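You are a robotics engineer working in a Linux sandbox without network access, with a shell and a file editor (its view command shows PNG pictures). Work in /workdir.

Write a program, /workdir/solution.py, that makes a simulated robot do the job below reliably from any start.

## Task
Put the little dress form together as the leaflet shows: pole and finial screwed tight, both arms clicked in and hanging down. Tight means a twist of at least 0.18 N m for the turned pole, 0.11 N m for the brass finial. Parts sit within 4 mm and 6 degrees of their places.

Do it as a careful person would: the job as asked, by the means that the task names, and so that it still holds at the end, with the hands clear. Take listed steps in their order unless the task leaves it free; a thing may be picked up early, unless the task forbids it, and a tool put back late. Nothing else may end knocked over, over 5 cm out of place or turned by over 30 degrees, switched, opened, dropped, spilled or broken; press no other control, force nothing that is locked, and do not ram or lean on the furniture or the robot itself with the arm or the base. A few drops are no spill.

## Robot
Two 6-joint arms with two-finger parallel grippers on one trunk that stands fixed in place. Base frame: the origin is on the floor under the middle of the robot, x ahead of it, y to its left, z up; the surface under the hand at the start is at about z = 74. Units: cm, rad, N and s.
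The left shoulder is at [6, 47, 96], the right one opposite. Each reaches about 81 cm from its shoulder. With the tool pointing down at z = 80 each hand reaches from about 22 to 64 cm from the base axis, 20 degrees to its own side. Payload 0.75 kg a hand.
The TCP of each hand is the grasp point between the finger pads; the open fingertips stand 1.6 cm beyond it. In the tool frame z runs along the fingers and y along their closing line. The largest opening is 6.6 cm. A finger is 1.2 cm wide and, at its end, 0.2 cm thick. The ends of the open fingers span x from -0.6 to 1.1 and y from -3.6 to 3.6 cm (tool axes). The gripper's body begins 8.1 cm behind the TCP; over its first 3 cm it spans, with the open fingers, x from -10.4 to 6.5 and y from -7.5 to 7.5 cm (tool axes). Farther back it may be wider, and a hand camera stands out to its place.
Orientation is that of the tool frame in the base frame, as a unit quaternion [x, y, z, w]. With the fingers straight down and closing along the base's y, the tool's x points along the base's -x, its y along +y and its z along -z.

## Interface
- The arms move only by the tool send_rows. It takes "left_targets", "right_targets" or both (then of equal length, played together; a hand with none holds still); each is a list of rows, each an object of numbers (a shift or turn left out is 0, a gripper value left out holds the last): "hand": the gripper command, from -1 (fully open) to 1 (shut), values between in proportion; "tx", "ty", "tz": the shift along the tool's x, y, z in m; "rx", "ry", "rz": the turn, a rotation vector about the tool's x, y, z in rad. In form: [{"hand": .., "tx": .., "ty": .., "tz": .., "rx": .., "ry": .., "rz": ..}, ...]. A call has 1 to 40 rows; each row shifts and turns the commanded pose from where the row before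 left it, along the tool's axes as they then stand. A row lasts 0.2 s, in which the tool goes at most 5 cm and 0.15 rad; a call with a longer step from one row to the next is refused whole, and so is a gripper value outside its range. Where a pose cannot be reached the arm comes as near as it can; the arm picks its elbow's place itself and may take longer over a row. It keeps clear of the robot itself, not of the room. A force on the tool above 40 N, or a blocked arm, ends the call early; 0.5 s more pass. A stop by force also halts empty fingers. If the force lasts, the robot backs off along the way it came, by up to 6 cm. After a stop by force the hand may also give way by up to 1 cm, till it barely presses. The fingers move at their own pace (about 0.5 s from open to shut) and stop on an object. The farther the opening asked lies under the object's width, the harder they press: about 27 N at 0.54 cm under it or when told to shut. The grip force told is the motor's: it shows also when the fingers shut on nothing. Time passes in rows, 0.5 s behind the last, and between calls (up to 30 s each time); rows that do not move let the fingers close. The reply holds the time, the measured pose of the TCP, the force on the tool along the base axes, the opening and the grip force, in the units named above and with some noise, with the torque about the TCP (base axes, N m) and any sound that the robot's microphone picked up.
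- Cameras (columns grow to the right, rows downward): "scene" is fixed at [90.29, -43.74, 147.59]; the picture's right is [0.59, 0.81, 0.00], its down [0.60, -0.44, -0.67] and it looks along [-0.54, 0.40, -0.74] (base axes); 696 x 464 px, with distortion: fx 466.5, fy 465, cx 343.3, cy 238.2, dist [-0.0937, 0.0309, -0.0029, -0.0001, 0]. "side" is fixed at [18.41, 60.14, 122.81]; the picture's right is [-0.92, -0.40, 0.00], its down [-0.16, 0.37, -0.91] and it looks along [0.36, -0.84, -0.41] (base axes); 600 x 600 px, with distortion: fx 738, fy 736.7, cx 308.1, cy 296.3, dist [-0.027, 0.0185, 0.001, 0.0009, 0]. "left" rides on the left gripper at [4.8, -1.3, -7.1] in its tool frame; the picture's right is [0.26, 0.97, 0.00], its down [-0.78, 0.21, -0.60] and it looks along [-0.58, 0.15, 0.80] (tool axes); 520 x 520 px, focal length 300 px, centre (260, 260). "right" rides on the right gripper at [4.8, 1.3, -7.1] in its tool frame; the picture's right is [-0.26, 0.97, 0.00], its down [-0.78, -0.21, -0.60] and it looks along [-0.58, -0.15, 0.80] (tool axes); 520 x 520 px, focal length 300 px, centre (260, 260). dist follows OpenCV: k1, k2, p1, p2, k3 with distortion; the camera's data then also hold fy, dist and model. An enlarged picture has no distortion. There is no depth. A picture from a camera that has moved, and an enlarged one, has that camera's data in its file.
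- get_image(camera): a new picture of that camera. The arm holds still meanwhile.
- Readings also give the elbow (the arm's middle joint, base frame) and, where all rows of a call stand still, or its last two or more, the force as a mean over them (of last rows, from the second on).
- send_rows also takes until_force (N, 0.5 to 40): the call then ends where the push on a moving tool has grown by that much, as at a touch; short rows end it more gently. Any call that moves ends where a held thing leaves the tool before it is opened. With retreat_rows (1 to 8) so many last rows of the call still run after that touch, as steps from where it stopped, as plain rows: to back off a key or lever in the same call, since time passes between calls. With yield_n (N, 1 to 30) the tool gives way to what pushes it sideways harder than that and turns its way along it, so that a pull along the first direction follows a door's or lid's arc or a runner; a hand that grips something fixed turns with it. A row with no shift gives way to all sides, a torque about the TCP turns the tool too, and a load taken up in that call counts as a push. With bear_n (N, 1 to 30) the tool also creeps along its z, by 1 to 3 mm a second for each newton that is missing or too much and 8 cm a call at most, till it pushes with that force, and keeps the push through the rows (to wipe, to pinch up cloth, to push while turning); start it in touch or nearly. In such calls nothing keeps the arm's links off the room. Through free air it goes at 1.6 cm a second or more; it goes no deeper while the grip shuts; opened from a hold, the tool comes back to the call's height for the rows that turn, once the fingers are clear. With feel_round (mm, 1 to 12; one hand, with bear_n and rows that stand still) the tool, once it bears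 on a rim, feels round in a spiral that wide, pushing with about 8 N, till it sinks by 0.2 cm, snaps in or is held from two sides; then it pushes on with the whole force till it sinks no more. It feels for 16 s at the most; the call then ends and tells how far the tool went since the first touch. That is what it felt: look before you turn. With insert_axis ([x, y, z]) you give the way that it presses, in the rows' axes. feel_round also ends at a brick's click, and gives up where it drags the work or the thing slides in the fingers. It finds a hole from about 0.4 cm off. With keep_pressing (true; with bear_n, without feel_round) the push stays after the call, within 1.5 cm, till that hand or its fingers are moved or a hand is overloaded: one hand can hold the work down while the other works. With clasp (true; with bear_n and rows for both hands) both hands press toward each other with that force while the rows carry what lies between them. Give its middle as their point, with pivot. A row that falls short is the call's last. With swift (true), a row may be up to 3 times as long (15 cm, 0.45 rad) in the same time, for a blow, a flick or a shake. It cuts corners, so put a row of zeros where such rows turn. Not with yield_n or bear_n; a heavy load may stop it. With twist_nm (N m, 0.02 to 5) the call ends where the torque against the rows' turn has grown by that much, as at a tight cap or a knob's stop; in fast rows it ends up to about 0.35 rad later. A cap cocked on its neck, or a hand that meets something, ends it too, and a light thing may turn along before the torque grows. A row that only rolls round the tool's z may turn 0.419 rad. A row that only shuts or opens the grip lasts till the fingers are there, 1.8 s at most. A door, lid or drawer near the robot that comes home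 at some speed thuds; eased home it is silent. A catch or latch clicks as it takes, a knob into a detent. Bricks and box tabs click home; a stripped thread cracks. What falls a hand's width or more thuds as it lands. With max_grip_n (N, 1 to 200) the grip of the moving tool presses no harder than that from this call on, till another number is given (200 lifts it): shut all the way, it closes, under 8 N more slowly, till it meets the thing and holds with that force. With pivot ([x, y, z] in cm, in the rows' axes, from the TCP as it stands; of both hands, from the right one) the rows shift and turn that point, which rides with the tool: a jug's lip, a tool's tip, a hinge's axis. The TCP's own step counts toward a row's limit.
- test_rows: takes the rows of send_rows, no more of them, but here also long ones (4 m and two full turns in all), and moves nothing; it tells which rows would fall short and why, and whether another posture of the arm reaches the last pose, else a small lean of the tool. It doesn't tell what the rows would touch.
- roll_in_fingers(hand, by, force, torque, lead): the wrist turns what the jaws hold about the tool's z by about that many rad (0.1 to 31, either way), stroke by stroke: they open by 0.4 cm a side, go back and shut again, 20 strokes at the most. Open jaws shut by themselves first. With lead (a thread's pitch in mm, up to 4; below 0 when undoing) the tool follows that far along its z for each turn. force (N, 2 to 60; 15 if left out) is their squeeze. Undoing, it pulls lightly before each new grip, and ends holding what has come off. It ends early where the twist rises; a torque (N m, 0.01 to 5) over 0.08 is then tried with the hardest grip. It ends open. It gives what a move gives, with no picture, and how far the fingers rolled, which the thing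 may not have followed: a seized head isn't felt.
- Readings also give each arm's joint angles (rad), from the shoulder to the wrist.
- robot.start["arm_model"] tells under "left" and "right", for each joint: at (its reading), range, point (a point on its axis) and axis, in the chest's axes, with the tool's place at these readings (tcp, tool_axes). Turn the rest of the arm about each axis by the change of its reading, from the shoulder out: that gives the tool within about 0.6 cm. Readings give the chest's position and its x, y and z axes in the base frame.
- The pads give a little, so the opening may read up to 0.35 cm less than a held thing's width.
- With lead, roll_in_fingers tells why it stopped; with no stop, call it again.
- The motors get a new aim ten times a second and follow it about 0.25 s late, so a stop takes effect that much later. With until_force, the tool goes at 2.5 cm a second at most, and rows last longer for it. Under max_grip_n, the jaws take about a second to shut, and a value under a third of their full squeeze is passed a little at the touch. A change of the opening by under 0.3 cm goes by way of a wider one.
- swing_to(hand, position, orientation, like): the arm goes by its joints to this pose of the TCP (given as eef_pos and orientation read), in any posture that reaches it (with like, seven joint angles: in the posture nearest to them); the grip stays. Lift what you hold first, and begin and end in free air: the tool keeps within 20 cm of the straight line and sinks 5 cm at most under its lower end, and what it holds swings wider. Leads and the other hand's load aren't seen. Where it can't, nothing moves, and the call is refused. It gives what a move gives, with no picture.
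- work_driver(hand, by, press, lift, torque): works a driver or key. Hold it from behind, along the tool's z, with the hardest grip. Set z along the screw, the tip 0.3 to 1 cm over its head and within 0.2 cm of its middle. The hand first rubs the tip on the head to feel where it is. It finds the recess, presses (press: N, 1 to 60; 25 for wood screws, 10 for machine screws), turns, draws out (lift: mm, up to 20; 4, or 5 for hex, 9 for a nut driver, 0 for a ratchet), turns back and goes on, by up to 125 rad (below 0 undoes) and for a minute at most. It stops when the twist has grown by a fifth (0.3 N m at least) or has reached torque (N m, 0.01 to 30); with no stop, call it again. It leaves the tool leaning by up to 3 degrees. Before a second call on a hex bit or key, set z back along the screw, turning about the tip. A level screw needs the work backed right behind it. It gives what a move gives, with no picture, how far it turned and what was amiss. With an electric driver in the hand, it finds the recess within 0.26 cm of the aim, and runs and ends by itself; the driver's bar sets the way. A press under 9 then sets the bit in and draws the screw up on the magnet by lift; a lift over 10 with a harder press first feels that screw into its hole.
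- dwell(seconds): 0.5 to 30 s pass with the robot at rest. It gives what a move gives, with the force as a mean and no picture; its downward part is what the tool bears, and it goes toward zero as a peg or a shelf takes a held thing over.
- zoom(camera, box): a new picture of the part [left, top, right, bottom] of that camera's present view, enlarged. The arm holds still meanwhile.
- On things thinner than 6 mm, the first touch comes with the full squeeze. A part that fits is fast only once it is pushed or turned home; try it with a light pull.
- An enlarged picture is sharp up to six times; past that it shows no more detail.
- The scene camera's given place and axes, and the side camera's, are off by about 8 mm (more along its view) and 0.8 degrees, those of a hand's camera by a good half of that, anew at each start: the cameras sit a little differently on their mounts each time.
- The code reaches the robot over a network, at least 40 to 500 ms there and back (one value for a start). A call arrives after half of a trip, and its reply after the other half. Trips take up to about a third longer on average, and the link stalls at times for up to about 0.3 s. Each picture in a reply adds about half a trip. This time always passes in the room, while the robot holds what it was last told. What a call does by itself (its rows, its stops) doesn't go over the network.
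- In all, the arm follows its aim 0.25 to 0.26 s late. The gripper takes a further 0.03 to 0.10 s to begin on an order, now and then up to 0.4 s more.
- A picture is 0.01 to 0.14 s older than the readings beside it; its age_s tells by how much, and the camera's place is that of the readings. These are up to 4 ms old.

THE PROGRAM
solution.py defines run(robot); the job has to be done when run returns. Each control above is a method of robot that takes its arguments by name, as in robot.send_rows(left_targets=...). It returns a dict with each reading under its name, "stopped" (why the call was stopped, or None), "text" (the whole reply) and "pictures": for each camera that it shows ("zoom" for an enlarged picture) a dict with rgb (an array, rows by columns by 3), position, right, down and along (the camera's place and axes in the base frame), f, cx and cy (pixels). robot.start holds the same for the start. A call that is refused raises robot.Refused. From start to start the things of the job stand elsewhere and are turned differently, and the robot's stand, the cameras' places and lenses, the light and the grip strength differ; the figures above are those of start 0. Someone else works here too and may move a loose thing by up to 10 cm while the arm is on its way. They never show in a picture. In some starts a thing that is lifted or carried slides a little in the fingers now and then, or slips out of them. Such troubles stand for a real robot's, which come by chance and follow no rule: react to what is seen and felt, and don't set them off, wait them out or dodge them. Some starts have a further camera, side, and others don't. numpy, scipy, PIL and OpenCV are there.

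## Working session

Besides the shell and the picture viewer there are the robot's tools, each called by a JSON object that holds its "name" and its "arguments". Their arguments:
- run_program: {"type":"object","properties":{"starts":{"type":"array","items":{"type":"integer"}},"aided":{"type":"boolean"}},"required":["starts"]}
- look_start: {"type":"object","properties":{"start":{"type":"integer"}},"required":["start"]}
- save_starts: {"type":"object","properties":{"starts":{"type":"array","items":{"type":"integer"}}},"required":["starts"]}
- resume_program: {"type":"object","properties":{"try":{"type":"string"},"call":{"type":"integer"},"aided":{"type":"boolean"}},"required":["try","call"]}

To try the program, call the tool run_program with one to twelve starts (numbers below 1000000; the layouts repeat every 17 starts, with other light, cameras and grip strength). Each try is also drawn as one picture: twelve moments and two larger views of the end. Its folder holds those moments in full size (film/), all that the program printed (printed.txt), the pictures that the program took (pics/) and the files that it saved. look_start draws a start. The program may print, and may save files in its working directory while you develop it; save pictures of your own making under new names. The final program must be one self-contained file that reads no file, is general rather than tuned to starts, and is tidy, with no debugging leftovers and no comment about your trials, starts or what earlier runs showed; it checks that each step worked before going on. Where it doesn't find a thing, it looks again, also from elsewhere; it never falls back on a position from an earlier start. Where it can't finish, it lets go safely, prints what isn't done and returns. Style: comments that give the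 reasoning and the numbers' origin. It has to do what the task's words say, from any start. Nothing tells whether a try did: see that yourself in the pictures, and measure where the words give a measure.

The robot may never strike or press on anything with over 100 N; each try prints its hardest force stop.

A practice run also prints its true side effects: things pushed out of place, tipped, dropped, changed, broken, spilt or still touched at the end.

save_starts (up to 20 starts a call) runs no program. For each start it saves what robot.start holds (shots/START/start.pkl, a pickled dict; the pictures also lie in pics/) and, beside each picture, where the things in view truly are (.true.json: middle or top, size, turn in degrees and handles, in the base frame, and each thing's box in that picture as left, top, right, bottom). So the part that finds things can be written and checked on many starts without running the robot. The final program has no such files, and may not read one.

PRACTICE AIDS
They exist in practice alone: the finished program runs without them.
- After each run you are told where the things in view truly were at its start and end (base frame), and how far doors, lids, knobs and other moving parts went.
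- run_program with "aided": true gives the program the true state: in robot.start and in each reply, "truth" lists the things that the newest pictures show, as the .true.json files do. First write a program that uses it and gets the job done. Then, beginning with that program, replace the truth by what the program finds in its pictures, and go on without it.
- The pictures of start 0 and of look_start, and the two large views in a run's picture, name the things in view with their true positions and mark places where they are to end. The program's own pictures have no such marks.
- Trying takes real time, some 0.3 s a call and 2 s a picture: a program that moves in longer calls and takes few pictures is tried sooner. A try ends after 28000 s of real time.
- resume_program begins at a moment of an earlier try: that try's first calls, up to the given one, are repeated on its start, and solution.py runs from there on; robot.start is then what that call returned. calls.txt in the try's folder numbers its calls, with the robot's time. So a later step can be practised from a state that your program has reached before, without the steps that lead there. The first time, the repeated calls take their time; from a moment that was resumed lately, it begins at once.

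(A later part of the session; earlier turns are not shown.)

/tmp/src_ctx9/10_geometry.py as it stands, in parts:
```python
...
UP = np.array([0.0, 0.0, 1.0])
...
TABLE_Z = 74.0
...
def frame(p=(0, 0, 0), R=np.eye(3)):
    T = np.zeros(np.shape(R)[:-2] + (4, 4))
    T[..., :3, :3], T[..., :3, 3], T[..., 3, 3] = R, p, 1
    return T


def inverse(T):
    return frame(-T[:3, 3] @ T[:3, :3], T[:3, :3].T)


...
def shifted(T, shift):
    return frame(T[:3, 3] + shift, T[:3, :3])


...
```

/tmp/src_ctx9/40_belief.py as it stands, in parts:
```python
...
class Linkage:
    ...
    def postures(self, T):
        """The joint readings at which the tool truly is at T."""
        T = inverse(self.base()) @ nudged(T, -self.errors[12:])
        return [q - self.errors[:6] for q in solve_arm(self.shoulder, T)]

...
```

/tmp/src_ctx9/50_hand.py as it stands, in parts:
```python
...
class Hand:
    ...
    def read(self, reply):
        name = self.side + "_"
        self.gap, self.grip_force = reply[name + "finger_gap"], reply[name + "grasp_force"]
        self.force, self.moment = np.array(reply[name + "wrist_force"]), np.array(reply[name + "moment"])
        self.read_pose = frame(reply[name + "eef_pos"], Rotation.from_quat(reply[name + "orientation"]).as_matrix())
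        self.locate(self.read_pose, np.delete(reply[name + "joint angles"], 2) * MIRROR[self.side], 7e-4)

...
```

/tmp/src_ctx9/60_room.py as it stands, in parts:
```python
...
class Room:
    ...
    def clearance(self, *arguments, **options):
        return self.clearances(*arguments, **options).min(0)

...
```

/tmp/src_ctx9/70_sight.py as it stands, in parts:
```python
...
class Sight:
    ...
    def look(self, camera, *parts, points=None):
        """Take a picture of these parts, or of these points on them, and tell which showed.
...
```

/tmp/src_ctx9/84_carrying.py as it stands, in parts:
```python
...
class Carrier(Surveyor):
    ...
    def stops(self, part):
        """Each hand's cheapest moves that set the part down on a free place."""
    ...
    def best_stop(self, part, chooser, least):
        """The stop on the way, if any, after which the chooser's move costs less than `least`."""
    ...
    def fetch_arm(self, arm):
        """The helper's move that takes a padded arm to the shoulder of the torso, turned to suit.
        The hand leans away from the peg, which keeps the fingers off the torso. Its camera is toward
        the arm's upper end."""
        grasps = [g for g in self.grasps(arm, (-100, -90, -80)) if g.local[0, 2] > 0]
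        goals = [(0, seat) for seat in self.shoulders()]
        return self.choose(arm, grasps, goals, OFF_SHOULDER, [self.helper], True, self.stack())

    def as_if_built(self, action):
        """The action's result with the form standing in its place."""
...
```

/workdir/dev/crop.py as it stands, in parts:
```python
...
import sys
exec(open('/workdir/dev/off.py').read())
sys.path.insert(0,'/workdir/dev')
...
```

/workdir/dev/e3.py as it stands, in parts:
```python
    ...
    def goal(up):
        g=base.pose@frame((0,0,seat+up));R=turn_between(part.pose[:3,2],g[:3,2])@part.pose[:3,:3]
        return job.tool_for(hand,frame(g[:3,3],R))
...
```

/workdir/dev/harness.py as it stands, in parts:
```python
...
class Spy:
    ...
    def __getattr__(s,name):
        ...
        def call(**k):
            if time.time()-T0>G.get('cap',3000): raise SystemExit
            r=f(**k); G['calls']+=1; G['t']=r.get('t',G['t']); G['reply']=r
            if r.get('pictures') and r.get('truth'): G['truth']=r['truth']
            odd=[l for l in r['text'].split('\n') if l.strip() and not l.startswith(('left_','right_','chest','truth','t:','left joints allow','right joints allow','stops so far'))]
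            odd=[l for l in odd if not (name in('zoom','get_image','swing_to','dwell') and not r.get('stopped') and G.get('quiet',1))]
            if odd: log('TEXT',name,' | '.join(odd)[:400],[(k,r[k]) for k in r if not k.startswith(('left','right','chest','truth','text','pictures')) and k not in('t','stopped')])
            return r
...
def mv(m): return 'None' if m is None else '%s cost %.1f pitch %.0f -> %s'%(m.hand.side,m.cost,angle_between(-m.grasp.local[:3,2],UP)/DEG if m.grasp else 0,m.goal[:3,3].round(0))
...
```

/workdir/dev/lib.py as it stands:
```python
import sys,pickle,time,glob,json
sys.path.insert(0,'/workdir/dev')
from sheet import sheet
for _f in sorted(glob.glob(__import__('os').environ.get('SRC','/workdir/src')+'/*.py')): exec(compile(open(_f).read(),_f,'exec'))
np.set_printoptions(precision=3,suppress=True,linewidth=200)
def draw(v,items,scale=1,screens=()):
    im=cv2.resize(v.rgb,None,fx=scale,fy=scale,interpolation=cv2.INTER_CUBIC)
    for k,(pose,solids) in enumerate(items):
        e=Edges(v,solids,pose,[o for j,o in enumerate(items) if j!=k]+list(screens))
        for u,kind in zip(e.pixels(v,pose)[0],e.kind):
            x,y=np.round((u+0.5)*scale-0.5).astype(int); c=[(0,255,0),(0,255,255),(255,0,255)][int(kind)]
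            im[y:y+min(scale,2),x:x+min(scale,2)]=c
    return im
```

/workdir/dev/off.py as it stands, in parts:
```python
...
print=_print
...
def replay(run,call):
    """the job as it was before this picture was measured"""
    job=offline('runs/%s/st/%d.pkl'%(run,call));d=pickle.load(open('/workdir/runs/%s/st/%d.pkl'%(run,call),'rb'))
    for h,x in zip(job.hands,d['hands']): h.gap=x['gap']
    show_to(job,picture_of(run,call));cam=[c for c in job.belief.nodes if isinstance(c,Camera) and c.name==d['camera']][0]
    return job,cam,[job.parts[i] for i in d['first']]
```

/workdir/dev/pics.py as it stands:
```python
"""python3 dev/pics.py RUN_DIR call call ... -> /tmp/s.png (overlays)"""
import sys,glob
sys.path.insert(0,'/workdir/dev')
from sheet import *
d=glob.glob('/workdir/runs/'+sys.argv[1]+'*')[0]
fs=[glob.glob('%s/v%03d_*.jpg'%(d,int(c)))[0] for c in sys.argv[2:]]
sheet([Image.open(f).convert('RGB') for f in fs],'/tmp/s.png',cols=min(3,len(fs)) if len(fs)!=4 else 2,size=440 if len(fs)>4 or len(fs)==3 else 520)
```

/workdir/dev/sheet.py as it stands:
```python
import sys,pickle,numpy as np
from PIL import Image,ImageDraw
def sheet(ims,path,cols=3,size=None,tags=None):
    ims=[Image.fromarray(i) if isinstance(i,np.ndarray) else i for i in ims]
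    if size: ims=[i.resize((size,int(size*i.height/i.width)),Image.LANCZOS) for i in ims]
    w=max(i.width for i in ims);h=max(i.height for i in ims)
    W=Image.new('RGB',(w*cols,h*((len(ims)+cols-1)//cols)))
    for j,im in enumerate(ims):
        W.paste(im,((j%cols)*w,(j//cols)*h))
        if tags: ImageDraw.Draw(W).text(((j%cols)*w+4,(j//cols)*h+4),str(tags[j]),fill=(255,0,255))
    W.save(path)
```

```bash
cd /workdir; sed -i "s/G.get('cap',3000)/G.get('cap',7000)/" dev/harness.py; dev/lg 045_start128 50 100 170; echo ...; dev/lg 045_start128 176 215 170 | grep -E ">>|arm" | head -40; cat dev/off.py
```

```text
50  l feed 37.60 13.33 76.05 F -2 1 1.1
51  l feed 37.60 13.33 75.79 F -1 2 0.4
52  l grip1 37.60 13.32 75.76 F -3 2 2.2 gap 2.96 33.2
53  l follow8 37.55 13.34 78.43 F 3 -3 -2.2
54 v054_left f918 cap 0.97/2/0.8 d[-0.14 -0.06 -0.01]
54 >> put_down left 
55  l follow17 41.94 24.96 79.03 F 1 -1 -0.4 q [-0.54  0.51  1.8  -0.05  0.87 -0.  ]
56 v056_left f1131 cap 0.97/0/0.8
57  l feed 42.18 24.93 78.22 F 0 -0 2.0
58  l feed 42.07 25.17 77.32 F 0 -0 2.3
59  l feed 41.86 25.18 76.57 F -2 2 1.1
60  l feed 41.84 25.20 76.26 F 1 -1 1.7
61  l feed 41.83 25.19 75.99 F 2 -1 1.2
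62  l feed 41.77 25.23 75.86 F 0 0 4.6
63  l feed 41.81 25.20 75.87 F -6 4 10.3
64  l relax1 41.81 25.19 75.87 F 3 -1 2.4
64 >> let_go left    
65  l grip1 41.81 25.24 75.85 F 2 -1 -0.6 gap 5.16 0.1
66  l follow8 41.55 25.22 80.60 F -1 -0 -1.9
67 v067_left f1191 cap 0.94/3/1.0 d[ 0.05 -0.01  0.14]
68 v068_scene f781 foot 0.93/0/0.7, dish 0.93/0/1.0, torso 0.91/3/0.7, cap 0.99/1/1.0 d[ 0.09  0.01 -0.02], collar 0.88/0/1.0, pole 0.91/0/0.3, finial 0.92/0/1.0
69 v069_side f738 foot 1.01/0/0.3, dish 0.88/0/1.0, torso 0.89/1/0.4, collar 0.90/0/1.0, cap 1.00/2/1.0, finial 0.90/0/1.0, arm 0.95/1/0.5
69 >> arrange padded arm   right cost 1.0 pitch 89 -> [ 37.  10. 100.] cpu 0.5
70 v070_scene f781 foot 0.91/0/0.7, dish 0.95/0/1.0, torso 0.90/2/0.8, cap 0.99/0/1.0, collar 0.87/0/1.0, pole 0.93/0/0.4, finial 0.91/0/1.0
71 v071_side f738 foot 1.01/0/0.3, dish 0.90/0/1.0, torso 0.88/1/0.4, collar 0.89/0/1.0, cap 1.00/1/1.0, finial 0.90/0/1.0, arm 0.93/0/0.5
71 >> take padded arm right cost 5.6 pitch 101 -> [50. -2. 75.]
72  r follow16 51.74 -3.61 81.31 F 0 0 0.0 q [0.73 0.9  1.04 0.09 0.86 0.85]
73 v073_right f650 arm 0.91/1/1.0
74  r follow5 51.66 -3.80 80.69 F 2 2 0.4
75  r grip1 51.74 -3.78 80.71 F 3 2 0.4 gap 2.32 0.1
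76  r follow8 52.50 -2.96 77.70 F -3 -2 0.8
77 v077_right f593 arm 0.86/0/1.0
78  r feed 52.60 -2.74 77.17 F -6 -6 1.7
79  r feed 52.72 -2.42 76.65 F -6 -4 1.8
80  r feed 52.83 -2.32 76.32 F -6 -5 1.7
81  r feed 52.82 -2.30 76.15 F -7 -6 2.9
82  r grip1 52.92 -2.20 76.17 F 2 1 2.0 gap 1.07 33.1
83  r follow8 52.75 -2.49 78.20 F 5 5 -1.6
84  r follow6 52.81 -2.14 79.22 F 1 2 -1.3
85 v085_right f515 arm 0.97/1/0.1
85 >> put_down right 
85 PRINT Step 1, the iron foot: the right arm cannot set the padded arm down as it holds it. ['set_foot', 'lay_arms_ready', 'arrange', 'shift', 'put_down', 'deliveries']
85 >> recover
85 >> free_hand right
87  r relax1 52.84 -2.12 79.27 F 3 2 -1.4
87 >> put_down right 
88  r follow7 52.89 -2.45 79.10 F 5 3 -1.8
89 v089_right f515 arm 0.94/1/0.1
90  r feed 53.06 -2.15 78.95 F -6 -4 1.6
91  r feed 52.96 -2.31 77.76 F 0 0 1.5
92  r feed 52.86 -2.48 76.79 F -1 0 1.7
93  r feed 52.87 -2.47 76.56 F -0 -1 1.4
94  r feed 52.87 -2.48 76.39 F 0 0 1.0
95  r feed 52.97 -2.43 76.12 F -6 -6 1.8
96  r feed 52.99 -2.42 76.11 F -6 -4 4.7
97  r feed 53.07 -2.32 76.14 F -7 -6 5.8
98  r relax1 53.02 -2.33 76.17 F -4 -4 0.8
98 >> let_go right    
99  r grip1 53.08 -2.31 76.27 F -2 -2 0.0 gap 2.17 0.0
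100  r follow8 51.58 -4.31 80.09 F 2 2 -1.9
...
176 v176_right f518 arm 0.91/1/0.1
176 >> put_down right 
176 PRINT Step 1, the iron foot: the right arm cannot set the padded arm down as it holds it. ['set_foot', 'lay_arms_ready', 'arrange', 'shift', 'put_down', 'deliveries']
176 >> recover
176 >> free_hand right
178 >> put_down right 
180 v180_right f518 arm 0.89/1/0.1
190 >> let_go right    
193 v193_right f531 SPIN -0.2, arm 0.83/1/0.7 d[ 0.   -0.31 -0.29]
193 >> free_hand left
196 >> look_round
199 v199_scene f781 foot 0.96/0/0.9, dish 0.94/0/1.0, torso 0.89/0/1.0, collar 0.88/0/1.0, cap 1.00/0/1.0, pole 0.89/0/1.0, finial 0.91/0/1.0, arm 0.86/0/0.8, arm 0.84/2/
200 v200_side f738 foot 0.91/0/1.0, dish 0.92/0/1.0, torso 0.89/3/1.0, collar 0.90/0/1.0, cap 1.00/0/1.0, pole 0.89/0/1.0, finial 0.90/0/1.0, arm 0.85/0/1.0, arm 0.72/0/1
201 >> aim left      True cpu 0.1
202 v202_left f300 foot 0.94/1/1.0, dish 0.83/0/0.6, cap 0.94/0/1.0, collar 0.85/0/1.0, pole 0.88/0/1.0, finial 0.74/0/1.0, arm 0.58/0/1.0, arm 0.74/3/1.0 d[-0.03 -0.01  
202 >> plan_work ('left', array([36., 14., 74.]), []) cpu 0.0
203 v203_scene f781 foot 0.95/0/0.9, dish 0.94/0/1.0, torso 0.90/1/1.0, collar 0.87/0/1.0, cap 1.00/0/1.0, pole 0.89/0/1.0, finial 0.90/0/1.0, arm 0.86/1/1.0, arm 0.86/0/
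204 v204_side f738 foot 0.91/0/1.0, dish 0.92/0/1.0, torso 0.91/3/1.0, collar 0.90/0/1.0, cap 1.00/0/1.0, pole 0.88/0/1.0, finial 0.88/0/1.0, arm 0.85/0/1.0, arm 0.76/0/1
204 >> arrange padded arm   right cost 1.1 pitch 89 -> [ 40.  12. 100.] cpu 0.2
205 v205_scene f781 foot 0.96/0/0.9, dish 0.94/0/1.0, torso 0.89/1/1.0, collar 0.87/0/1.0, cap 1.00/0/1.0, pole 0.89/0/1.0, finial 0.91/0/1.0, arm 0.83/0/1.0, arm 0.85/0/
206 v206_side f738 foot 0.91/0/1.0, dish 0.92/0/1.0, torso 0.90/2/1.0, collar 0.91/0/1.0, cap 1.00/0/1.0, pole 0.89/0/1.0, finial 0.92/0/1.0, arm 0.85/0/1.0, arm 0.75/0/1
206 >> arrange padded arm   None cpu 0.8
207 v207_scene f781 foot 0.95/0/0.9, dish 0.94/0/1.0, torso 0.90/0/1.0, collar 0.88/0/1.0, cap 1.00/0/1.0, pole 0.88/0/1.0, finial 0.91/0/1.0, arm 0.83/0/1.0, arm 0.86/0/
208 v208_side f738 foot 0.91/0/1.0, dish 0.92/0/1.0, torso 0.90/2/1.0, collar 0.90/0/1.0, cap 1.00/0/1.0, pole 0.88/0/1.0, finial 0.90/0/1.0, arm 0.86/0/1.0, arm 0.75/0/1
208 >> arrange iron foot  left cost 1.0 pitch 10 -> [36. 14. 74.] cpu 1.5
208 >> take iron foot left cost 1.0 pitch 10 -> [36. 14. 74.]
210 v210_left f632 foot 0.91/4/1.0 d[-0.09  0.13  0.03], arm 0.83/0/0.2
exec(open('/workdir/dev/lib.py').read())
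import os
os.makedirs('/tmp/off',exist_ok=True);os.chdir('/tmp/off')
exec(open('/workdir/dev/harness.py').read())
def log(*a): _print(*a)
print=_print
class Fake:
    Refused=KeyError
def offline(path,cls=None):
    d=pickle.load(open('/workdir/'+path,'rb'));r=Fake();r.start=pickle.load(open('/workdir/shots/0/start.pkl','rb'))
    job=restore(cls or Job,r,d)
    for h,x in zip(job.hands,d['hands']): h.linkage.joints=x['joints']
    return job
def picture_of(run,call):
    d='/workdir/runs/'+run;calls=sorted(int(os.path.basename(f)[1:].split('_')[0]) for f in glob.glob(d+'/v[0-9]*.jpg'))
    f=sorted((f for f in glob.glob(d+'/pics/*.png') if not os.path.basename(f).startswith('000')),key=lambda f:int(os.path.basename(f).split('_')[0]))[calls.index(call)]
    p=json.load(open(f[:-4]+'.json'));p['rgb']=cv2.imread(f)[:,:,::-1].copy();return p
def show_to(job,p):
    job.robot.robot.get_image=lambda camera:dict(pictures={camera:p},text='',stopped=None);job.robot.robot.zoom=lambda camera,box:dict(pictures={'zoom':p},text='',stopped=None)
def replay(run,call):
    """the job as it was before this picture was measured"""
    job=offline('runs/%s/st/%d.pkl'%(run,call));d=pickle.load(open('/workdir/runs/%s/st/%d.pkl'%(run,call),'rb'))
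    for h,x in zip(job.hands,d['hands']): h.gap=x['gap']
    show_to(job,picture_of(run,call));cam=[c for c in job.belief.nodes if isinstance(c,Camera) and c.name==d['camera']][0]
    return job,cam,[job.parts[i] for i in d['first']]
```

```bash
cd /workdir; dev/lg 045_start117 150 232 150 | grep -vE " feed " | head -90
```

```text
158 v158_left f700 foot 0.97/1/0.3, dish 0.87/1/0.8, collar 0.76/1/0.3, pole 0.88/1/0.8
158 >> standing_out turned pole  1.40 aside 0.30 cpu 0.0
159  r follow6 35.05 13.16 83.88 F 1 3 -1.7
161 v161_left f656 foot 0.93/0/0.4, dish 0.87/1/0.8, collar 0.81/1/0.4, pole 0.89/0/0.8
162 v162_right f300 foot 0.98/1/0.2, dish 0.91/3/0.6, pole 0.84/4/0.9, collar 0.89/0/0.8
174 v174_left f709 foot 0.95/1/0.3, dish 0.88/2/0.9, collar 0.83/0/0.2, pole 0.58/1/0.8 d[-0.06 -0.1   0.04]
174 v174_left f709 foot 0.95/1/0.3, dish 0.88/2/0.9, collar 0.83/0/0.2, pole 0.90/1/0.8 d[-0.05 -0.18  0.02]
174 >> standing_out turned pole  1.23 aside 0.09 cpu 0.0
175  r follow6 35.01 13.45 84.23 F 4 8 -2.6
177 v177_left f645 foot 0.97/0/0.4, dish 0.88/1/0.9, collar 0.80/0/0.4, pole 0.89/0/0.8
178 v178_right f300 foot 0.97/1/0.2, dish 0.84/2/0.5, pole 0.82/5/0.9, collar 0.92/0/0.7
188 v188_left f700 foot 0.96/0/0.3, dish 0.88/1/0.8, collar 0.78/0/0.3, pole 0.88/1/0.8
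188 >> standing_out turned pole  1.39 aside 0.44 cpu 0.0
189  r follow6 35.02 13.24 84.13 F 2 3 -1.7
191 v191_left f645 foot 0.97/0/0.4, dish 0.88/1/0.8, collar 0.81/0/0.4, pole 0.90/0/0.8
192 v192_right f300 foot 0.97/0/0.2, dish 0.85/2/0.5, pole 0.83/5/0.9, collar 0.90/0/0.7
203 v203_left f706 foot 0.96/0/0.3, dish 0.88/1/0.9, collar 0.83/0/0.3, pole 0.89/2/0.8
203 >> standing_out turned pole  1.30 aside 0.16 cpu 0.0
204  r follow6 35.14 13.32 84.16 F 1 4 -2.5
206 v206_left f648 foot 0.94/2/0.4, dish 0.87/1/0.8, collar 0.82/0/0.4, pole 0.89/1/0.8
207 v207_right f300 foot 0.97/1/0.2, dish 0.86/2/0.5, pole 0.85/3/0.9, collar 0.95/0/0.7
217 v217_left f700 foot 0.95/0/0.3, dish 0.89/1/0.8, collar 0.70/0/0.3, pole 0.87/1/0.8
217 >> standing_out turned pole  1.37 aside 0.34 cpu 0.0
218  r follow6 35.23 13.13 84.03 F 1 3 -2.4
220 v220_left f645 foot 0.96/0/0.4, dish 0.90/1/0.8, collar 0.82/0/0.4, pole 0.89/0/0.8
221 v221_right f300 foot 0.96/1/0.2, dish 0.84/3/0.5, pole 0.83/3/0.9, collar 0.92/0/0.7
230 v230_left f703 foot 0.98/0/0.3, dish 0.87/2/0.9, collar 0.82/0/0.3, pole 0.90/2/0.8
230 >> standing_out turned pole  1.42 aside 0.35 cpu 0.0
230 PRINT Step 3, the pole, screwed tight: the turned pole does not go onto the iron foot. ['finish', 'work', 'f', 'screw_pole', 'put_on', 'mount', 'i
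230 >> recover
230 >> free_hand right
232  r relax1 34.93 13.61 83.12 F -0 -3 -0.9
```

```bash
cd /workdir; dev/lg 045_start117 132 176 150; dev/lg 045_start117 232 275 130 | grep -vE " feed " | grep -E ">>|pole" | cut -c1-130; python3 dev/pics.py 045_start117 146 158 161 162 174 188
```

```text
132  r feed 54.74 -13.44 80.27 F 1 1 1.5
133  r feed 54.80 -13.93 79.10 F -4 -3 1.4
134  r feed 55.28 -14.02 78.91 F 2 1 -0.3
135  r feed 55.21 -14.13 78.65 F 4 4 -0.8
136  r feed 55.17 -14.27 78.67 F 8 8 -2.9
137  r feed 55.35 -14.07 79.18 F -1 -1 -1.8
138  r grip1 55.38 -14.06 79.23 F -2 -2 0.8 gap 2.43 33.2
139  r follow7 55.40 -14.03 82.14 F 4 3 -3.0
140 v140_right f300 arm 0.73/1/0.5, arm 0.82/1/0.4, pole 0.87/1/0.9 d[0.08 0.02 0.12]
141  r follow37 35.24 13.44 85.62 F 1 3 -0.2 q [ 1.15  0.85  1.07 -0.16  0.5   0.26]
142 v142_right f300 foot 0.99/2/0.2 d[-0.01 -0.11  0.01], pole 0.86/0/0.9, dish 0.85/3/0.4 d[-0.04 -0.05  0.1 ], collar 0.94/2/0.9
143  l follow22 24.45 20.87 89.00 F -0 1 -0.7 q [-1.11 -0.19  2.52  0.64  0.37 -1.  ]
143 >> aim left    True cpu 0.3
144 v144_left f593 foot 0.93/2/0.4 d[ 0.12 -0.1   0.12], dish 0.87/2/1.0, collar 0.84/0/0.3, pole 0.92/0/0.8
144 >> insert right 
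145  r follow5 34.95 13.35 84.71 F -2 -1 0.3
146  r feed 35.06 13.44 84.07 F -2 -5 0.5
147 v147_left f661 foot 0.96/10/0.3, dish 0.88/5/0.8, collar 0.83/9/0.4, pole 0.90/0/0.8
148 v148_right f300 foot 0.98/2/0.2, dish 0.89/3/0.6, pole 0.85/4/0.9, collar 0.95/0/0.8
149  r feed 35.24 13.60 84.16 F -2 -7 0.7
150  r feed 35.32 13.61 83.92 F -0 -0 1.1
151  r feed 35.26 13.59 83.75 F 1 2 1.1
152  r feed 35.26 13.49 83.42 F -4 -9 0.4
153  r feed 35.20 13.68 83.31 F -2 -7 1.4
154  r feed 35.25 13.64 83.14 F 1 1 2.2
155  r feed 35.27 13.71 83.13 F 1 2 3.9
156  r feed 35.27 13.70 83.14 F -1 -4 4.9
157  r feed 35.26 13.70 83.13 F -1 -4 6.1
158 v158_left f700 foot 0.97/1/0.3, dish 0.87/1/0.8, collar 0.76/1/0.3, pole 0.88/1/0.8
158 >> standing_out turned pole  1.40 aside 0.30 cpu 0.0
159  r follow6 35.05 13.16 83.88 F 1 3 -1.7
160  r feed 35.07 13.37 84.11 F -0 0 -2.5
161 v161_left f656 foot 0.93/0/0.4, dish 0.87/1/0.8, collar 0.81/1/0.4, pole 0.89/0/0.8
162 v162_right f300 foot 0.98/1/0.2, dish 0.91/3/0.6, pole 0.84/4/0.9, collar 0.89/0/0.8
163  r feed 35.31 13.60 84.63 F -3 -7 -0.1
164  r feed 35.30 13.68 84.62 F -0 -2 1.1
165  r feed 35.06 13.71 84.09 F 0 2 1.5
166  r feed 35.15 13.63 83.69 F -3 -7 0.8
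167  r feed 35.19 13.76 83.63 F -4 -6 1.1
168  r feed 35.23 13.78 83.44 F 1 2 1.1
169  r feed 35.17 13.63 83.16 F 1 1 1.4
170  r feed 35.13 13.62 83.02 F 0 -1 3.4
171  r feed 35.13 13.60 83.00 F -1 -2 5.2
172  r feed 35.18 13.65 82.97 F -3 -5 5.6
173  r feed 35.22 13.71 82.94 F -2 -3 6.4
174 v174_left f709 foot 0.95/1/0.3, dish 0.88/2/0.9, collar 0.83/0/0.2, pole 0.58/1/0.8 d[-0.06 -0.1   0.04]
174 v174_left f709 foot 0.95/1/0.3, dish 0.88/2/0.9, collar 0.83/0/0.2, pole 0.90/1/0.8 d[-0.05 -0.18  0.02]
174 >> standing_out turned pole  1.23 aside 0.09 cpu 0.0
175  r follow6 35.01 13.45 84.23 F 4 8 -2.6
176  r feed 35.19 13.33 84.34 F 3 9 -2.2
233 >> put_down right 
236 v236_right f300 pole 0.89/5/0.9, torso 0.98/0/0.1
244 >> let_go right    
247 v247_right f428 arm 0.78/4/0.7 d[-0.02  0.03 -0.16], arm 0.94/4/0.5 d[ 0.   -0.01  0.1 ], pole 0.84/0/1.0
247 >> free_hand left
250 >> look_round
253 v253_scene f879 foot 1.00/0/0.6, dish 0.92/1/1.0, torso 0.94/1/1.0, cap 1.01/0/1.0, collar 0.84/0/1.0, finial 0.93/0/1.0, pole
254 v254_side f739 foot 1.00/1/0.6, dish 0.92/0/1.0, torso 0.88/1/1.0, cap 1.00/0/1.0, collar 0.88/0/1.0, pole 0.95/1/1.0, finial 
255 >> aim left      True cpu 0.1
256 == STEP 3 3, the pole, screwed tight t 446.7 real 815 cpu 60
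257 v257_scene f879 foot 1.00/0/0.6, dish 0.91/0/1.0, torso 0.93/1/1.0, cap 1.01/0/1.0, collar 0.87/0/1.0, pole 0.94/0/1.0, finial
258 v258_side f739 foot 1.00/0/0.6, dish 0.92/0/1.0, torso 0.88/1/1.0, cap 1.00/0/1.0, collar 0.86/0/1.0, pole 0.94/0/1.0, finial 
258 >> arrange turned pole  left cost 0.4 pitch 10 -> [35. 14. 77.] cpu 0.5
258 >> take turned pole left cost 0.4 pitch 10 -> [35. 14. 77.]
260 v260_left f981 pole 0.93/3/1.0 d[-0.06  0.15  0.02]
264 v264_left f432 pole 0.88/1/1.0, arm 0.79/1/0.6, arm 0.87/3/0.7
273 v273_left f300 finial 0.98/0/0.6, arm 0.70/0/0.3, pole 0.88/4/0.8 d[ 0.19 -0.06  0.13]
275 v275_left f300 foot 1.00/1/0.5, pole 0.84/0/0.8, dish 0.91/3/0.8 d[-0.02  0.02  0.09], cap 1.01/2/1.0Traceback (most recent call last):
  File "/workdir/dev/pics.py", line 6, in <module>
    fs=[glob.glob('%s/v%03d_*.jpg'%(d,int(c)))[0] for c in sys.argv[2:]]
        ~~~~~~~~~~~~~~~~~~~~~~~~~~~~~~~~~~~~~~^^^
IndexError: list index out of range
```

```bash
cd /workdir; cat src/50_hand.py
```

```text
# ---------------------------------------------------------------------------------------------
# One arm with its gripper: readings, rows, and moves that make up for the joints' friction
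# ---------------------------------------------------------------------------------------------
OPEN = 6.6
TIP = 1.6  # the fingertips stand this far beyond the TCP


class Trouble(Exception):
    """A step did not work out as planned."""


class NoWay(Trouble):
    """No way was found, so the arm has not moved."""


class Link:
    """The robot's controls. Notes what the microphone picks up, and makes a refusal a Trouble.
    A row that is out of reach ends its call, so that counts as a stop."""

    def __init__(self, robot):
        self.robot, self.start, self.sounds = robot, robot.start, []

    def __getattr__(self, control):
        def call(**arguments):
            try:
                reply = getattr(self.robot, control)(**arguments)
            except self.robot.Refused as refusal:
                raise Trouble(f"{control} was refused: {refusal}")
            self.sounds += re.findall("snap|click|pop|crack", str(reply.get("heard")))
            if "out of reach" in reply["text"] and not reply["stopped"]:
                reply = {**reply, "stopped": "a row was out of reach"}
            return reply
        return call


def finger(side):
    """A finger at no opening. Rows: z, half width, and the inner and outer face's y."""
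    sections = [(TIP, 0.65, 0, 0.2), (-1, 1.5, 0.15, 1.25), (-4.5, 2.7, 0.45, 2.4), (-6, 3.3, 0.55, 2.7),
                (-8.7, 2.4, 0.65, 2.7)]
    return Block([(x, side * y, z) for z, half, *faces in sections for x in (-half, half) for y in faces])


FINGERS = {side: finger(side) for side in (1, -1)}
# The jaws' rail, the motor housing, the camera, and the bracket on the side opposite the camera.
PALM = [box((-3.4, 3.4), (-7.5, 7.5), (-12, -8.1)), box((-3.2, 3.2), (-3.2, 3.2), (-23, -12)),
        box((3, 6.9), (-3.2, 3.2), (-11.5, -7.1)), box((-12, -3), (-2.7, 2.7), (-16.5, -10.5))]


def roomy(q):
    """How far the arm is from meeting itself: the wrist its own column or upper arm, and the
    bracket on the gripper the forearm."""
    tool, elbow, wrist, _ = chain(np.zeros(3), q)
    forearm = np.einsum("...i,...ij->...j", unit(elbow - wrist), tool[..., :3, :3])
    corners = np.array([[-12, y, HAND - 16.5] for y in (-2.7, 0, 2.7)])
    along = np.maximum(forearm @ corners.T, 0)
    bracket = np.sqrt((corners ** 2).sum(1) - along ** 2).min(-1) - 2.5
    column = np.maximum(np.linalg.norm(wrist[..., :2], axis=-1) - 12, wrist[..., 2] - 20)
    return np.minimum(bracket, np.minimum(column, np.linalg.norm(wrist, axis=-1) - 16))


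def strain(q):
    """The shoulder's torque (N m) with the iron foot in the hand: weights times their levers."""
    tool, elbow, wrist, _ = chain(np.zeros(3), q)
    return sum(weight * np.linalg.norm(point[..., :2], axis=-1) / 100
               for weight, point in ((8.1, elbow), (7.7, wrist), (10.5, tool[..., :3, 3])))


class Camera(Body):
    def __init__(self, belief, parent, local, sd, name, robot):
        super().__init__(belief, parent, local, sd)
        self.name, self.lens = name, View(robot.start["pictures"][name])

    def preview(self, pose=None):
        """A view that serves to tell where things would show."""
        self.lens.pose = self.pose if pose is None else pose
        return self.lens


class Hand:
    """Friction leaves each joint free play: it stands still while its command is within BAND
    (measured by reversing each joint) and trails by half of that while it moves. So commands lead
    by that half. A steady sag does not matter: `command` is reckoned anew from each joint that moved."""
    BAND = np.array([9, 17, 13, 3, 4, 8]) * 1e-3
    STIFFNESS = np.array([43, 265, 227, 78, 37, 10.4]) * 100  # N cm per rad, from force against lag
    GRAIN = 6e-4  # a change of a joint below this is not worth asking for
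    REVERSAL = np.array([1.2, 2, 2, 4, 3, 4]) * 1e-3  # and below this not worth crossing the band for
    STRAIGHT = 0.22  # a wrist bent by less is too near its singular posture

    def __init__(self, robot, belief, side):
        self.robot, self.side, self.shoulder = robot, side, SHOULDER[side]
        self.linkage = Linkage(belief, side)
        self.read(robot.start)
        self.command, self.way = self.joints, np.zeros(6)
        self.shut, self.held, self.way_out = False, None, None
        self.taken_from, self.holding_gap = None, 0.0
        self.strength = 11.8  # N m; the shoulder stalls at about 12.5, though it holds and lowers more
        self.mount = inverse(self.read_pose) @ camera_pose(robot.start["pictures"][side])
        self.camera = Camera(belief, self.linkage, self.mount, [0.35] * 3 + [0.007] * 3, side, robot)

    @property
    def joints(self):
        return self.linkage.joints

    @property
    def pose(self):
        return self.linkage.pose

    def read(self, reply):
        name = self.side + "_"
        self.gap, self.grip_force = reply[name + "finger_gap"], reply[name + "grasp_force"]
        self.force, self.moment = np.array(reply[name + "wrist_force"]), np.array(reply[name + "moment"])
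        self.read_pose = frame(reply[name + "eef_pos"], Rotation.from_quat(reply[name + "orientation"]).as_matrix())
        self.locate(self.read_pose, np.delete(reply[name + "joint angles"], 2) * MIRROR[self.side], 7e-4)

    def locate(self, pose, q, q_sd):
        """Joint angles from the tool's pose, which is read more finely than they are."""
        sd = np.repeat([0.015, 7e-4], 3)
        J = jacobian(self.shoulder, q) / sd[:, None]
        error = twist_between(chain(self.shoulder, q)[0], pose) / sd
        self.linkage.moved_to(q + np.linalg.solve(J.T @ J + np.eye(6) / q_sd ** 2, J.T @ error))

    def solids(self, pose=None, gap=None):
        """The gripper as (pose, solids) pairs."""
        pose, gap = self.pose if pose is None else pose, self.gap if gap is None else gap
        return [(pose, PALM)] + [(pose @ frame((0, side * gap / 2, 0)), [f]) for side, f in FINGERS.items()]

    def postures(self, pose, spare=0.06):
        """Joint readings that bring the tool to pose, clear of the limits, the nearest first."""
        fit = [q for q in self.linkage.postures(pose)
               if (q > JOINT_LOW + spare).all() and (q < JOINT_HIGH - spare).all()
               and q[2] > 0.3 + 2 * spare and abs(q[4]) > self.STRAIGHT / 2 + 2 * spare and roomy(q) > 15 * spare]
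        return sorted(fit, key=lambda q: np.abs(q - self.joints).sum())

    def posture(self, pose, near=None, spare=0.01):
        """The posture for a pose that lies on the same branch as the present one."""
        near = self.joints if near is None else near
        for q in self.postures(pose, spare):
            if np.abs(q - near).max() < 1.2:
                return q
        raise Trouble(f"the {self.side} arm does not reach there")

    def rows(self, commands, gap=None):
        poses = chain(self.shoulder, np.array([self.command, *commands]))[0]
        rows = []
        for before, after in zip(poses, poses[1:]):
            step = inverse(before) @ after
            rows.append(dict(zip(("tx", "ty", "tz", "rx", "ry", "rz"),
                                 map(float, np.r_[step[:3, 3] / 100, turn_of(step[:3, :3])]))))
        if gap is not None:
            rows[0]["hand"], self.shut = 1 - 2 * gap / OPEN, False
        return rows

    def send(self, rows, **options):
        for first in range(0, len(rows), 40):
            reply = self.robot.send_rows(**{self.side + "_targets": rows[first:first + 40]}, **options)
            self.read(reply)
            if reply["stopped"]:
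                break
        return reply

    def follow(self, path, rest=2, gap=None):
        """Run through the postures of path, a row each, then put the commands back into the
        middle of the bands so that the joints stop creeping. Returns what is left to go."""
        start = q = self.joints
        commands, way = [], np.zeros(6)
        for goal in path:
            moving = np.abs(goal - q) > self.GRAIN
            way = np.where(moving, np.sign(goal - q), way)
            q = np.where(moving, goal, q)
            if not commands:
                commands.append(start + way * self.BAND / 2)
            commands.append(q + way * self.BAND / 2)
        reply = self.send(self.rows(commands + commands[-1:] * rest + [q], gap))
        left = q - self.joints
        stuck = np.abs(self.joints - start) < self.GRAIN
        self.command, self.way = np.where(stuck, q, self.joints), np.zeros(6)
        if reply["stopped"]:
            self.command = self.joints
            raise Trouble(f"the {self.side} arm was stopped: {reply['stopped']}")
        return left

    def travel(self, waypoints, gap=None):
        """Go through postures on straight lines of the joints, easing off at each corner."""
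        path, q, speed = [], self.joints, 3.5 if self.held is None else 2.5
        for goal in waypoints:
            if q[4] * goal[4] < 0:
                bends = np.sign(q[4]) * self.STRAIGHT * np.array([1, 0, -1])
                before, straight, after = q + np.outer(np.clip((q[4] - bends) / (q[4] - goal[4]), 0, 1), goal - q)
                self.follow(path + self.eased(q, before, speed), 1, gap)
                self.pass_straight(straight, after)
                path, q = [], self.joints
            path += self.eased(q, goal, speed)
            q = goal
        self.follow(path, 3, gap)

    def eased(self, q, goal, speed):
        """Rows may be 5 cm and 0.15 rad long; the eased line is pi/2 faster in its middle."""
        poses = chain(self.shoulder, np.linspace(q, goal, 30))[0]
        length = max(np.linalg.norm(np.diff(poses[:, :3, 3], axis=0), axis=1).max() * 29 / speed,
                     np.linalg.norm(np.diff(poses[:, :3, :3], axis=0), axis=(1, 2)).max() * 29 / 0.18,
                     np.abs(goal - q).max() / 0.16)
        count = int(length * np.pi / 2) + 1
        return [q + (goal - q) * (1 - np.cos(np.pi * i / count)) / 2 for i in range(1, count + 1)]

    def pass_straight(self, straight, after):
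        """Rows leave it open which way the arm passes a straight wrist; a swing does not. With a
        long load it may be refused. Rows then do if the wrist bends alone, and if none of the
        robot's aims, two to a row, falls on the straight posture itself."""
        pose, side = chain(self.shoulder, after)[0], np.sign(after[4])
        try:
            self.read(self.robot.swing_to(hand=self.side, position=pose[:3, 3].tolist(),
                                          orientation=Rotation.from_matrix(pose[:3, :3]).as_quat().tolist(),
                                          like=np.insert(after * MIRROR[self.side], 2, 0).tolist()))
        except Trouble:
            self.follow(self.eased(self.joints, np.r_[straight[:4], -0.11 * side, straight[5]], 2.5))
            bends = side * np.array([-0.105, 0.035, 0.15])
            self.send(self.rows([np.r_[self.command[:4], bend, self.command[5]] for bend in bends]))
        self.command, self.way = self.joints, np.zeros(6)
        if self.joints[4] * side < 0:
            raise Trouble(f"the {self.side} wrist does not bend the other way")

    def line(self, goal, pace):
        """Postures along the straight line of the tool to goal, pace cm apart."""
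        start, path = self.pose, [self.joints]
        twist = twist_between(start, goal)
        count = int(max(np.linalg.norm(twist[:3]) / pace, np.linalg.norm(twist[3:]) / 0.08)) + 1
        for i in range(1, count + 1):
            path.append(self.posture(nudged(start, twist * i / count), path[-1]))
        return path[1:]

    def glide(self, goal, pace=1.0):
        self.follow(self.line(goal, pace))
        return twist_between(self.pose, goal)

    def settle(self, goal, within=0.07, tries=4, lever=0.0):
        """Bring the tool to goal in free air, judged at `lever` cm beyond the TCP. The robot's
        aims scatter by about 0.5 mm, so this is partly a matter of trying again."""
        point = np.array([0, 0, lever])
        for attempt in range(tries + 1):
            off = max(np.linalg.norm(carry(goal, point) - carry(self.pose, point)),
                      5 * np.linalg.norm(twist_between(self.pose, goal)[3:]))
            if off < within or attempt == tries:
                return off
            self.glide(goal)

    def feed(self, goal, axis=None, gain=0.5):
        """One row to goal, and the joints stay at the edges of their bands: the steadiest way to
        make a short move. Only a share of the last error is made up, since about half of it is
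        scatter; none along `axis`, where it may come from a touch. Returns what is left to go."""
        expected = self.command - self.way * self.BAND / 2
        error = self.joints - expected
        if axis is not None:
            J = jacobian(self.shoulder, self.joints)
            error -= np.linalg.solve(J, np.r_[axis, 0, 0, 0]) * (axis @ J[:3] @ error)
        error *= np.where(self.way == 0, np.sign(gain), gain)
        step = self.posture(goal) - expected - error
        way = np.where(np.abs(step) > self.REVERSAL, np.sign(step), self.way)
        moves = step * way > 0
        self.command = self.command + moves * error
        command = self.command + moves * step + (way - self.way) * self.BAND / 2
        if self.send(self.rows(self.eased(self.command, command, 4.5)) + [{}])["stopped"]:
            self.command, self.way = self.joints, np.zeros(6)
            raise Trouble(f"the {self.side} arm met something hard")
        self.command, self.way = command, way
        return twist_between(self.pose, goal)[:3]

    def push(self, goal, force, step=0.3, gain=0.0):
        """Go on to goal in steps; True if the push grows by `force` first. While all joints keep
        going one way their friction is steady, and the force reads to about 1 N."""
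        axis = unit(goal[:3, 3] - self.pose[:3, 3])
        ahead = (goal[:3, 3] - self.linkage.tool(self.command - self.way * self.BAND / 2)[:3, 3]) @ axis
        left, free = (goal[:3, 3] - self.pose[:3, 3]) @ axis, self.force @ axis
        while left > step / 2:
            ahead -= step
            lag = self.feed(shifted(goal, -axis * ahead), axis, gain) @ axis
            before, left = left, ahead + lag
            if free - self.force @ axis > force or lag > 1 + force / 5:
                return True
            if before - left > step / 2:
                free = (free + self.force @ axis) / 2
        return False

    def roll(self, angle, **options):
        """Turn the last joint alone; rows that do only that may be 0.419 rad long."""
        count = int(abs(angle) / 0.41) + 1
        stopped = self.send([{"rz": float(angle / count)}] * count, **options)["stopped"]
        self.command = self.command + [0, 0, 0, 0, 0, angle]
        if stopped:
            self.command, self.way = self.joints, np.zeros(6)
        return stopped

    def lean(self, force, point):
        """The change of the command that makes the arm press with this force at the point."""
        return jacobian(self.shoulder, self.joints, point)[:3].T @ force / self.STIFFNESS

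    def relax(self):
        """Stop pushing."""
        q = self.joints
        self.send(self.rows([q]))
        self.command, self.way = q, np.zeros(6)

    def grip(self, gap, force=200):
        self.shut = gap == 0
        self.send([{"hand": float(1 - 2 * min(gap, OPEN) / OPEN)}], max_grip_n=force)
```

```bash
cd /workdir; python3 dev/pics.py 045_start117 158 161 162 174 188 203; grep -h "standing_out turned pole" runs/04[345]_*/log.txt | wc -l; for r in runs/04[45]_*; do echo -n "$(basename $r | sed 's/_start/ /'): "; awk '/>> take /{p=$4" "$5; h=$6; pi=$10} />> insert/{ins=1;n=0} />> standing_out/{if(ins){n++; if($6+0<1.0 || 1){last=$6}}} / follow[0-9]* /{if(ins)k++} />> let_go|PRINT/{if(ins){printf "%s(%s%s)=%d ", substr($0,0,0) substr(p,index(p," ")+1,4),substr(h,1,1),pi,k; ins=0;k=0}}' $r/log.txt; echo; done
```

```text
105
044 102: dish(l20)=2 pole(l20)=1 coll(l0)=1 
044 103: dish(l10)=1 pole(l10)=1 coll(r40)=1 tors(l50)=1 cap(l40)=1 fini(l10)=1 
044 104: dish(l0)=1 pole(l40)=1 coll(l0)=1 tors(l40)=1 cap(l40)=2 fini(l10)=1 
044 105: dish(l0)=2 pole(r40)=1 coll(l10)=1 tors(l40)=5 cap(l30)=1 fini(l10)=1 
044 106: dish(l0)=1 pole(l40)=1 coll(l0)=1 tors(l40)=1 cap(l30)=1 fini(l10)=1 
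044 107: dish(l0)=1 pole(l0)=1 coll(l10)=1 tors(l20)=1 cap(l20)=1 fini(l20)=2 
044 108: dish(l0)=1 pole(l20)=1 coll(l0)=1 tors(l30)=1 cap(l10)=1 fini(l20)=1 
044 109: dish(l0)=1 pole(l10)=2 coll(l0)=1 tors(l60)=1 cap(l20)=1 fini(l10)=1 
044 110: dish(l30)=1 pole(r30)=1 coll(r40)=1 tors(l60)=1 cap(l10)=1 fini(l10)=1 
044 111: dish(l0)=1 pole(l40)=1 coll(l0)=1 tors(l20)=1 cap(l20)=1 fini(l30)=1 
045 112: dish(l0)=2 pole(l0)=1 coll(l10)=1 tors(l10)=1 cap(l0)=1 fini(l0)=1 
045 113: dish(l0)=2 pole(l0)=1 coll(l30)=1 tors(l10)=1 cap(l10)=1 fini(l40)=1 
045 114: dish(l0)=2 pole(l0)=1 coll(l0)=1 tors(l20)=1 cap(l20)=1 fini(l10)=1 
045 115: dish(l0)=1 pole(r30)=1 coll(l0)=1 tors(l50)=1 cap(l20)=1 fini(l10)=1 
045 116: dish(l0)=1 pole(l20)=1 coll(l0)=1 tors(l40)=1 cap(l20)=1 fini(l10)=1 
045 117: dish(l30)=1 pole(r40)=6 pole(l10)=1 coll(l10)=1 tors(r70)=1 cap(l10)=1 fini(l30)=1 
045 118: dish(l20)=1 pole(r30)=1 coll(l0)=1 tors(l40)=1 cap(l10)=1 fini(l20)=1 
045 119: dish(l20)=2 pole(l20)=1 coll(r40)=1 tors(r70)=1 cap(l10)=1 fini(l10)=1 
045 120: dish(l10)=1 pole(l10)=1 coll(r40)=1 tors(l50)=1 cap(l10)=1 fini(l10)=1 
045 128: dish(l0)=1 pole(l40)=3 coll(l0)=1 tors(l20)=1 cap(l10)=1 fini(l30)=1 
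```

View /tmp/s.png

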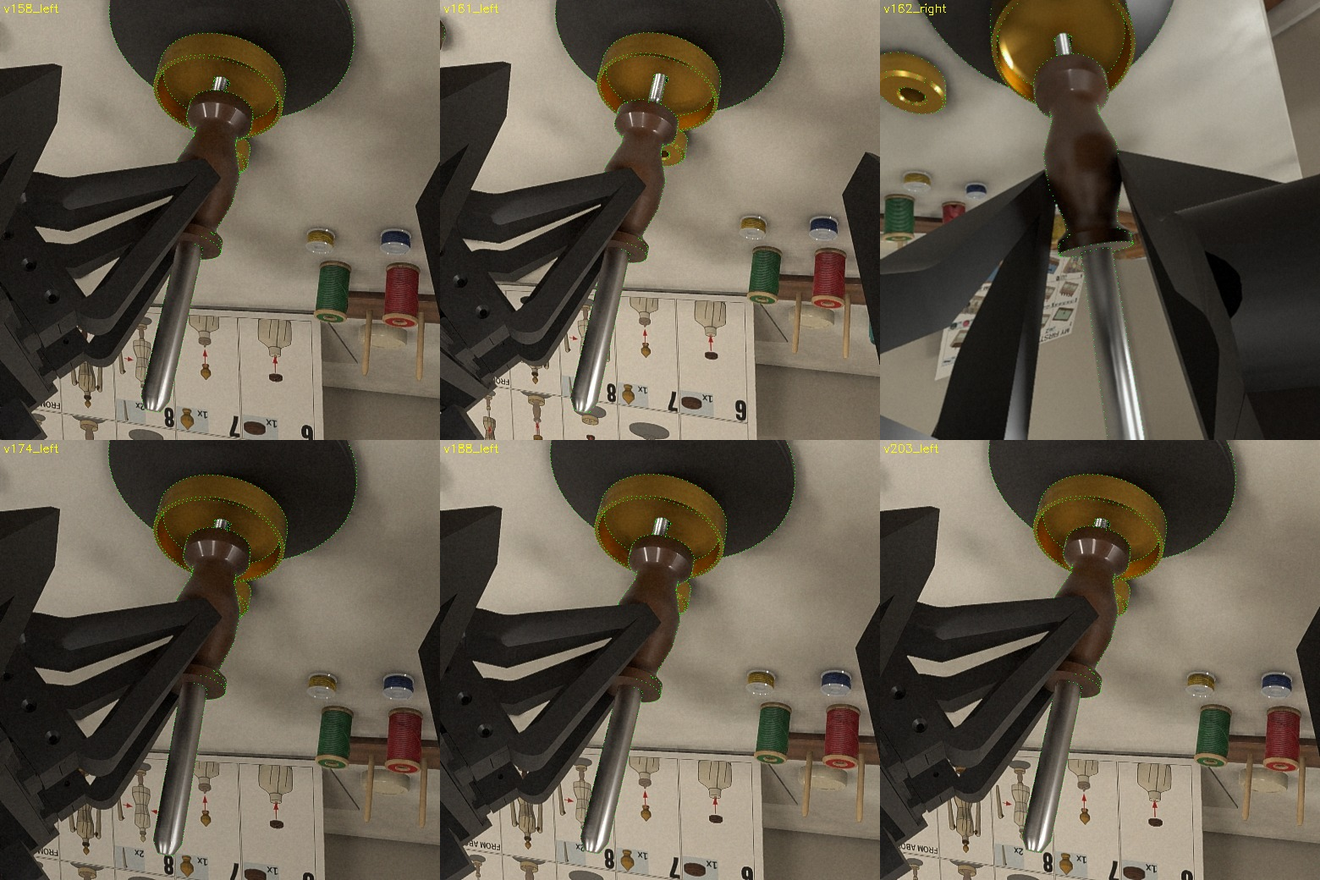

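```bash
cd /workdir; cat > /tmp/t16.py <<'E'
exec(open('/workdir/dev/off.py').read())
job,cam,first=replay('045_start128',71)
job.sight.look(cam,*job.parts[:3])
arm=max(job.arms,key=lambda a:np.linalg.norm(a.centre-job.helper.shoulder))
print(arm.centre, job.place)
ch=lambda: job.as_if_built(lambda: job.fetch_arm(arm))
print('direct',mv(ch()))
for s in job.stops(arm):
    here=arm.local;arm.local=s.goal;o=ch();arm.local=here
    print(mv(s),s.grasp.local[:3,3].round(1),s.leaving[0].round(2),'onward',mv(o))
stop=job.best_stop(arm,ch,np.inf)
job2,cam,first=replay('045_start128',85)
job2.sight.look(cam,*first)
h=job2.right;p=h.held
print(inverse(p.local).round(2),stop.grasp.local.round(2),sep='\n')
for loc in (stop.grasp.local,inverse(p.local)):
    tool=stop.goal@loc
    for t in (tool,tool@frame((0,0,-4)),shifted(tool,UP*3)):
        qs=h.postures(t);print([q.round(2) for q in qs],[job2.room.clearance(h,[q],3.2,[],[p,job2.left],TABLE_Z-1.5,2) for q in qs])
E
python3 /tmp/t16.py 2>&1 | grep -v "^v0" | cut -c1-200
```

```text
[58.2   -3.488 74.811] [36. 15. 74.]
direct None
left cost 4.8 pitch 108 -> [47. -3. 75.] [ -2.3  -1.5 -11.8] [-0.88  0.68  1.72 -0.54  0.33 -0.05] onward None
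left cost 4.8 pitch 108 -> [34. 28. 75.] [ -2.3  -1.5 -11.8] [-0.11  0.68  1.71 -0.3   1.25  1.99] onward None
left cost 4.8 pitch 108 -> [35. 36. 75.] [ -2.3  -1.4 -11.8] [-0.34  0.9   1.25  0.1   1.52 -0.52] onward None
right cost 4.1 pitch 121 -> [65. -4. 75.] [-1.3 -1.3 -6. ] [ 0.71  1.08  0.92 -0.14  0.57  0.83] onward None
right cost 5.2 pitch 111 -> [69. -6. 75.] [-1.5 -1.4 -8.9] [0.63 1.15 0.74 0.13 0.82 0.54] onward None
right cost 5.6 pitch 101 -> [50. -2. 75.] [ -1.7  -1.4 -11.7] [ 0.59  0.85  1.33  0.48  1.08 -0.77] onward right cost 1.8 pitch 89 -> [ 33.  11. 100.]
[[ -0.16  -0.86  -0.48  -1.44]
 [  0.15  -0.5    0.85  -1.37]
 [ -0.97   0.06   0.21 -11.68]
 [  0.     0.     0.     1.  ]]
[[ -0.13  -0.94  -0.32  -1.71]
 [  0.16  -0.34   0.93  -1.39]
 [ -0.98   0.07   0.2  -11.73]
 [  0.     0.     0.     1.  ]]
[array([ 0.59,  0.84,  1.33,  0.48,  1.08, -0.77]), array([ 0.59,  0.84,  1.33, -2.66, -0.96,  2.37])] [array([0.266]), array([0.266])]
[array([ 0.56,  0.77,  1.33,  0.46,  1.16, -0.76]), array([ 0.56,  0.77,  1.33, -2.68, -1.04,  2.38])] [array([1.757]), array([1.757])]
[array([ 0.59,  0.78,  1.33,  0.46,  1.13, -0.74]), array([ 0.59,  0.78,  1.33, -2.68, -1.01,  2.4 ])] [array([0.66]), array([0.66])]
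[array([ 0.53,  0.93,  1.21,  0.6 ,  1.25, -0.83]), array([ 0.53,  0.93,  1.21, -2.54, -1.13,  2.31])] [array([-0.052]), array([-0.052])]
[array([ 0.49,  0.88,  1.18,  0.58,  1.34, -0.81]), array([ 0.49,  0.88,  1.18, -2.56, -1.22,  2.33])] [array([2.]), array([2.])]
[array([ 0.53,  0.87,  1.21,  0.59,  1.3 , -0.8 ]), array([ 0.53,  0.87,  1.21, -2.55, -1.18,  2.34])] [array([1.911]), array([1.911])]
```

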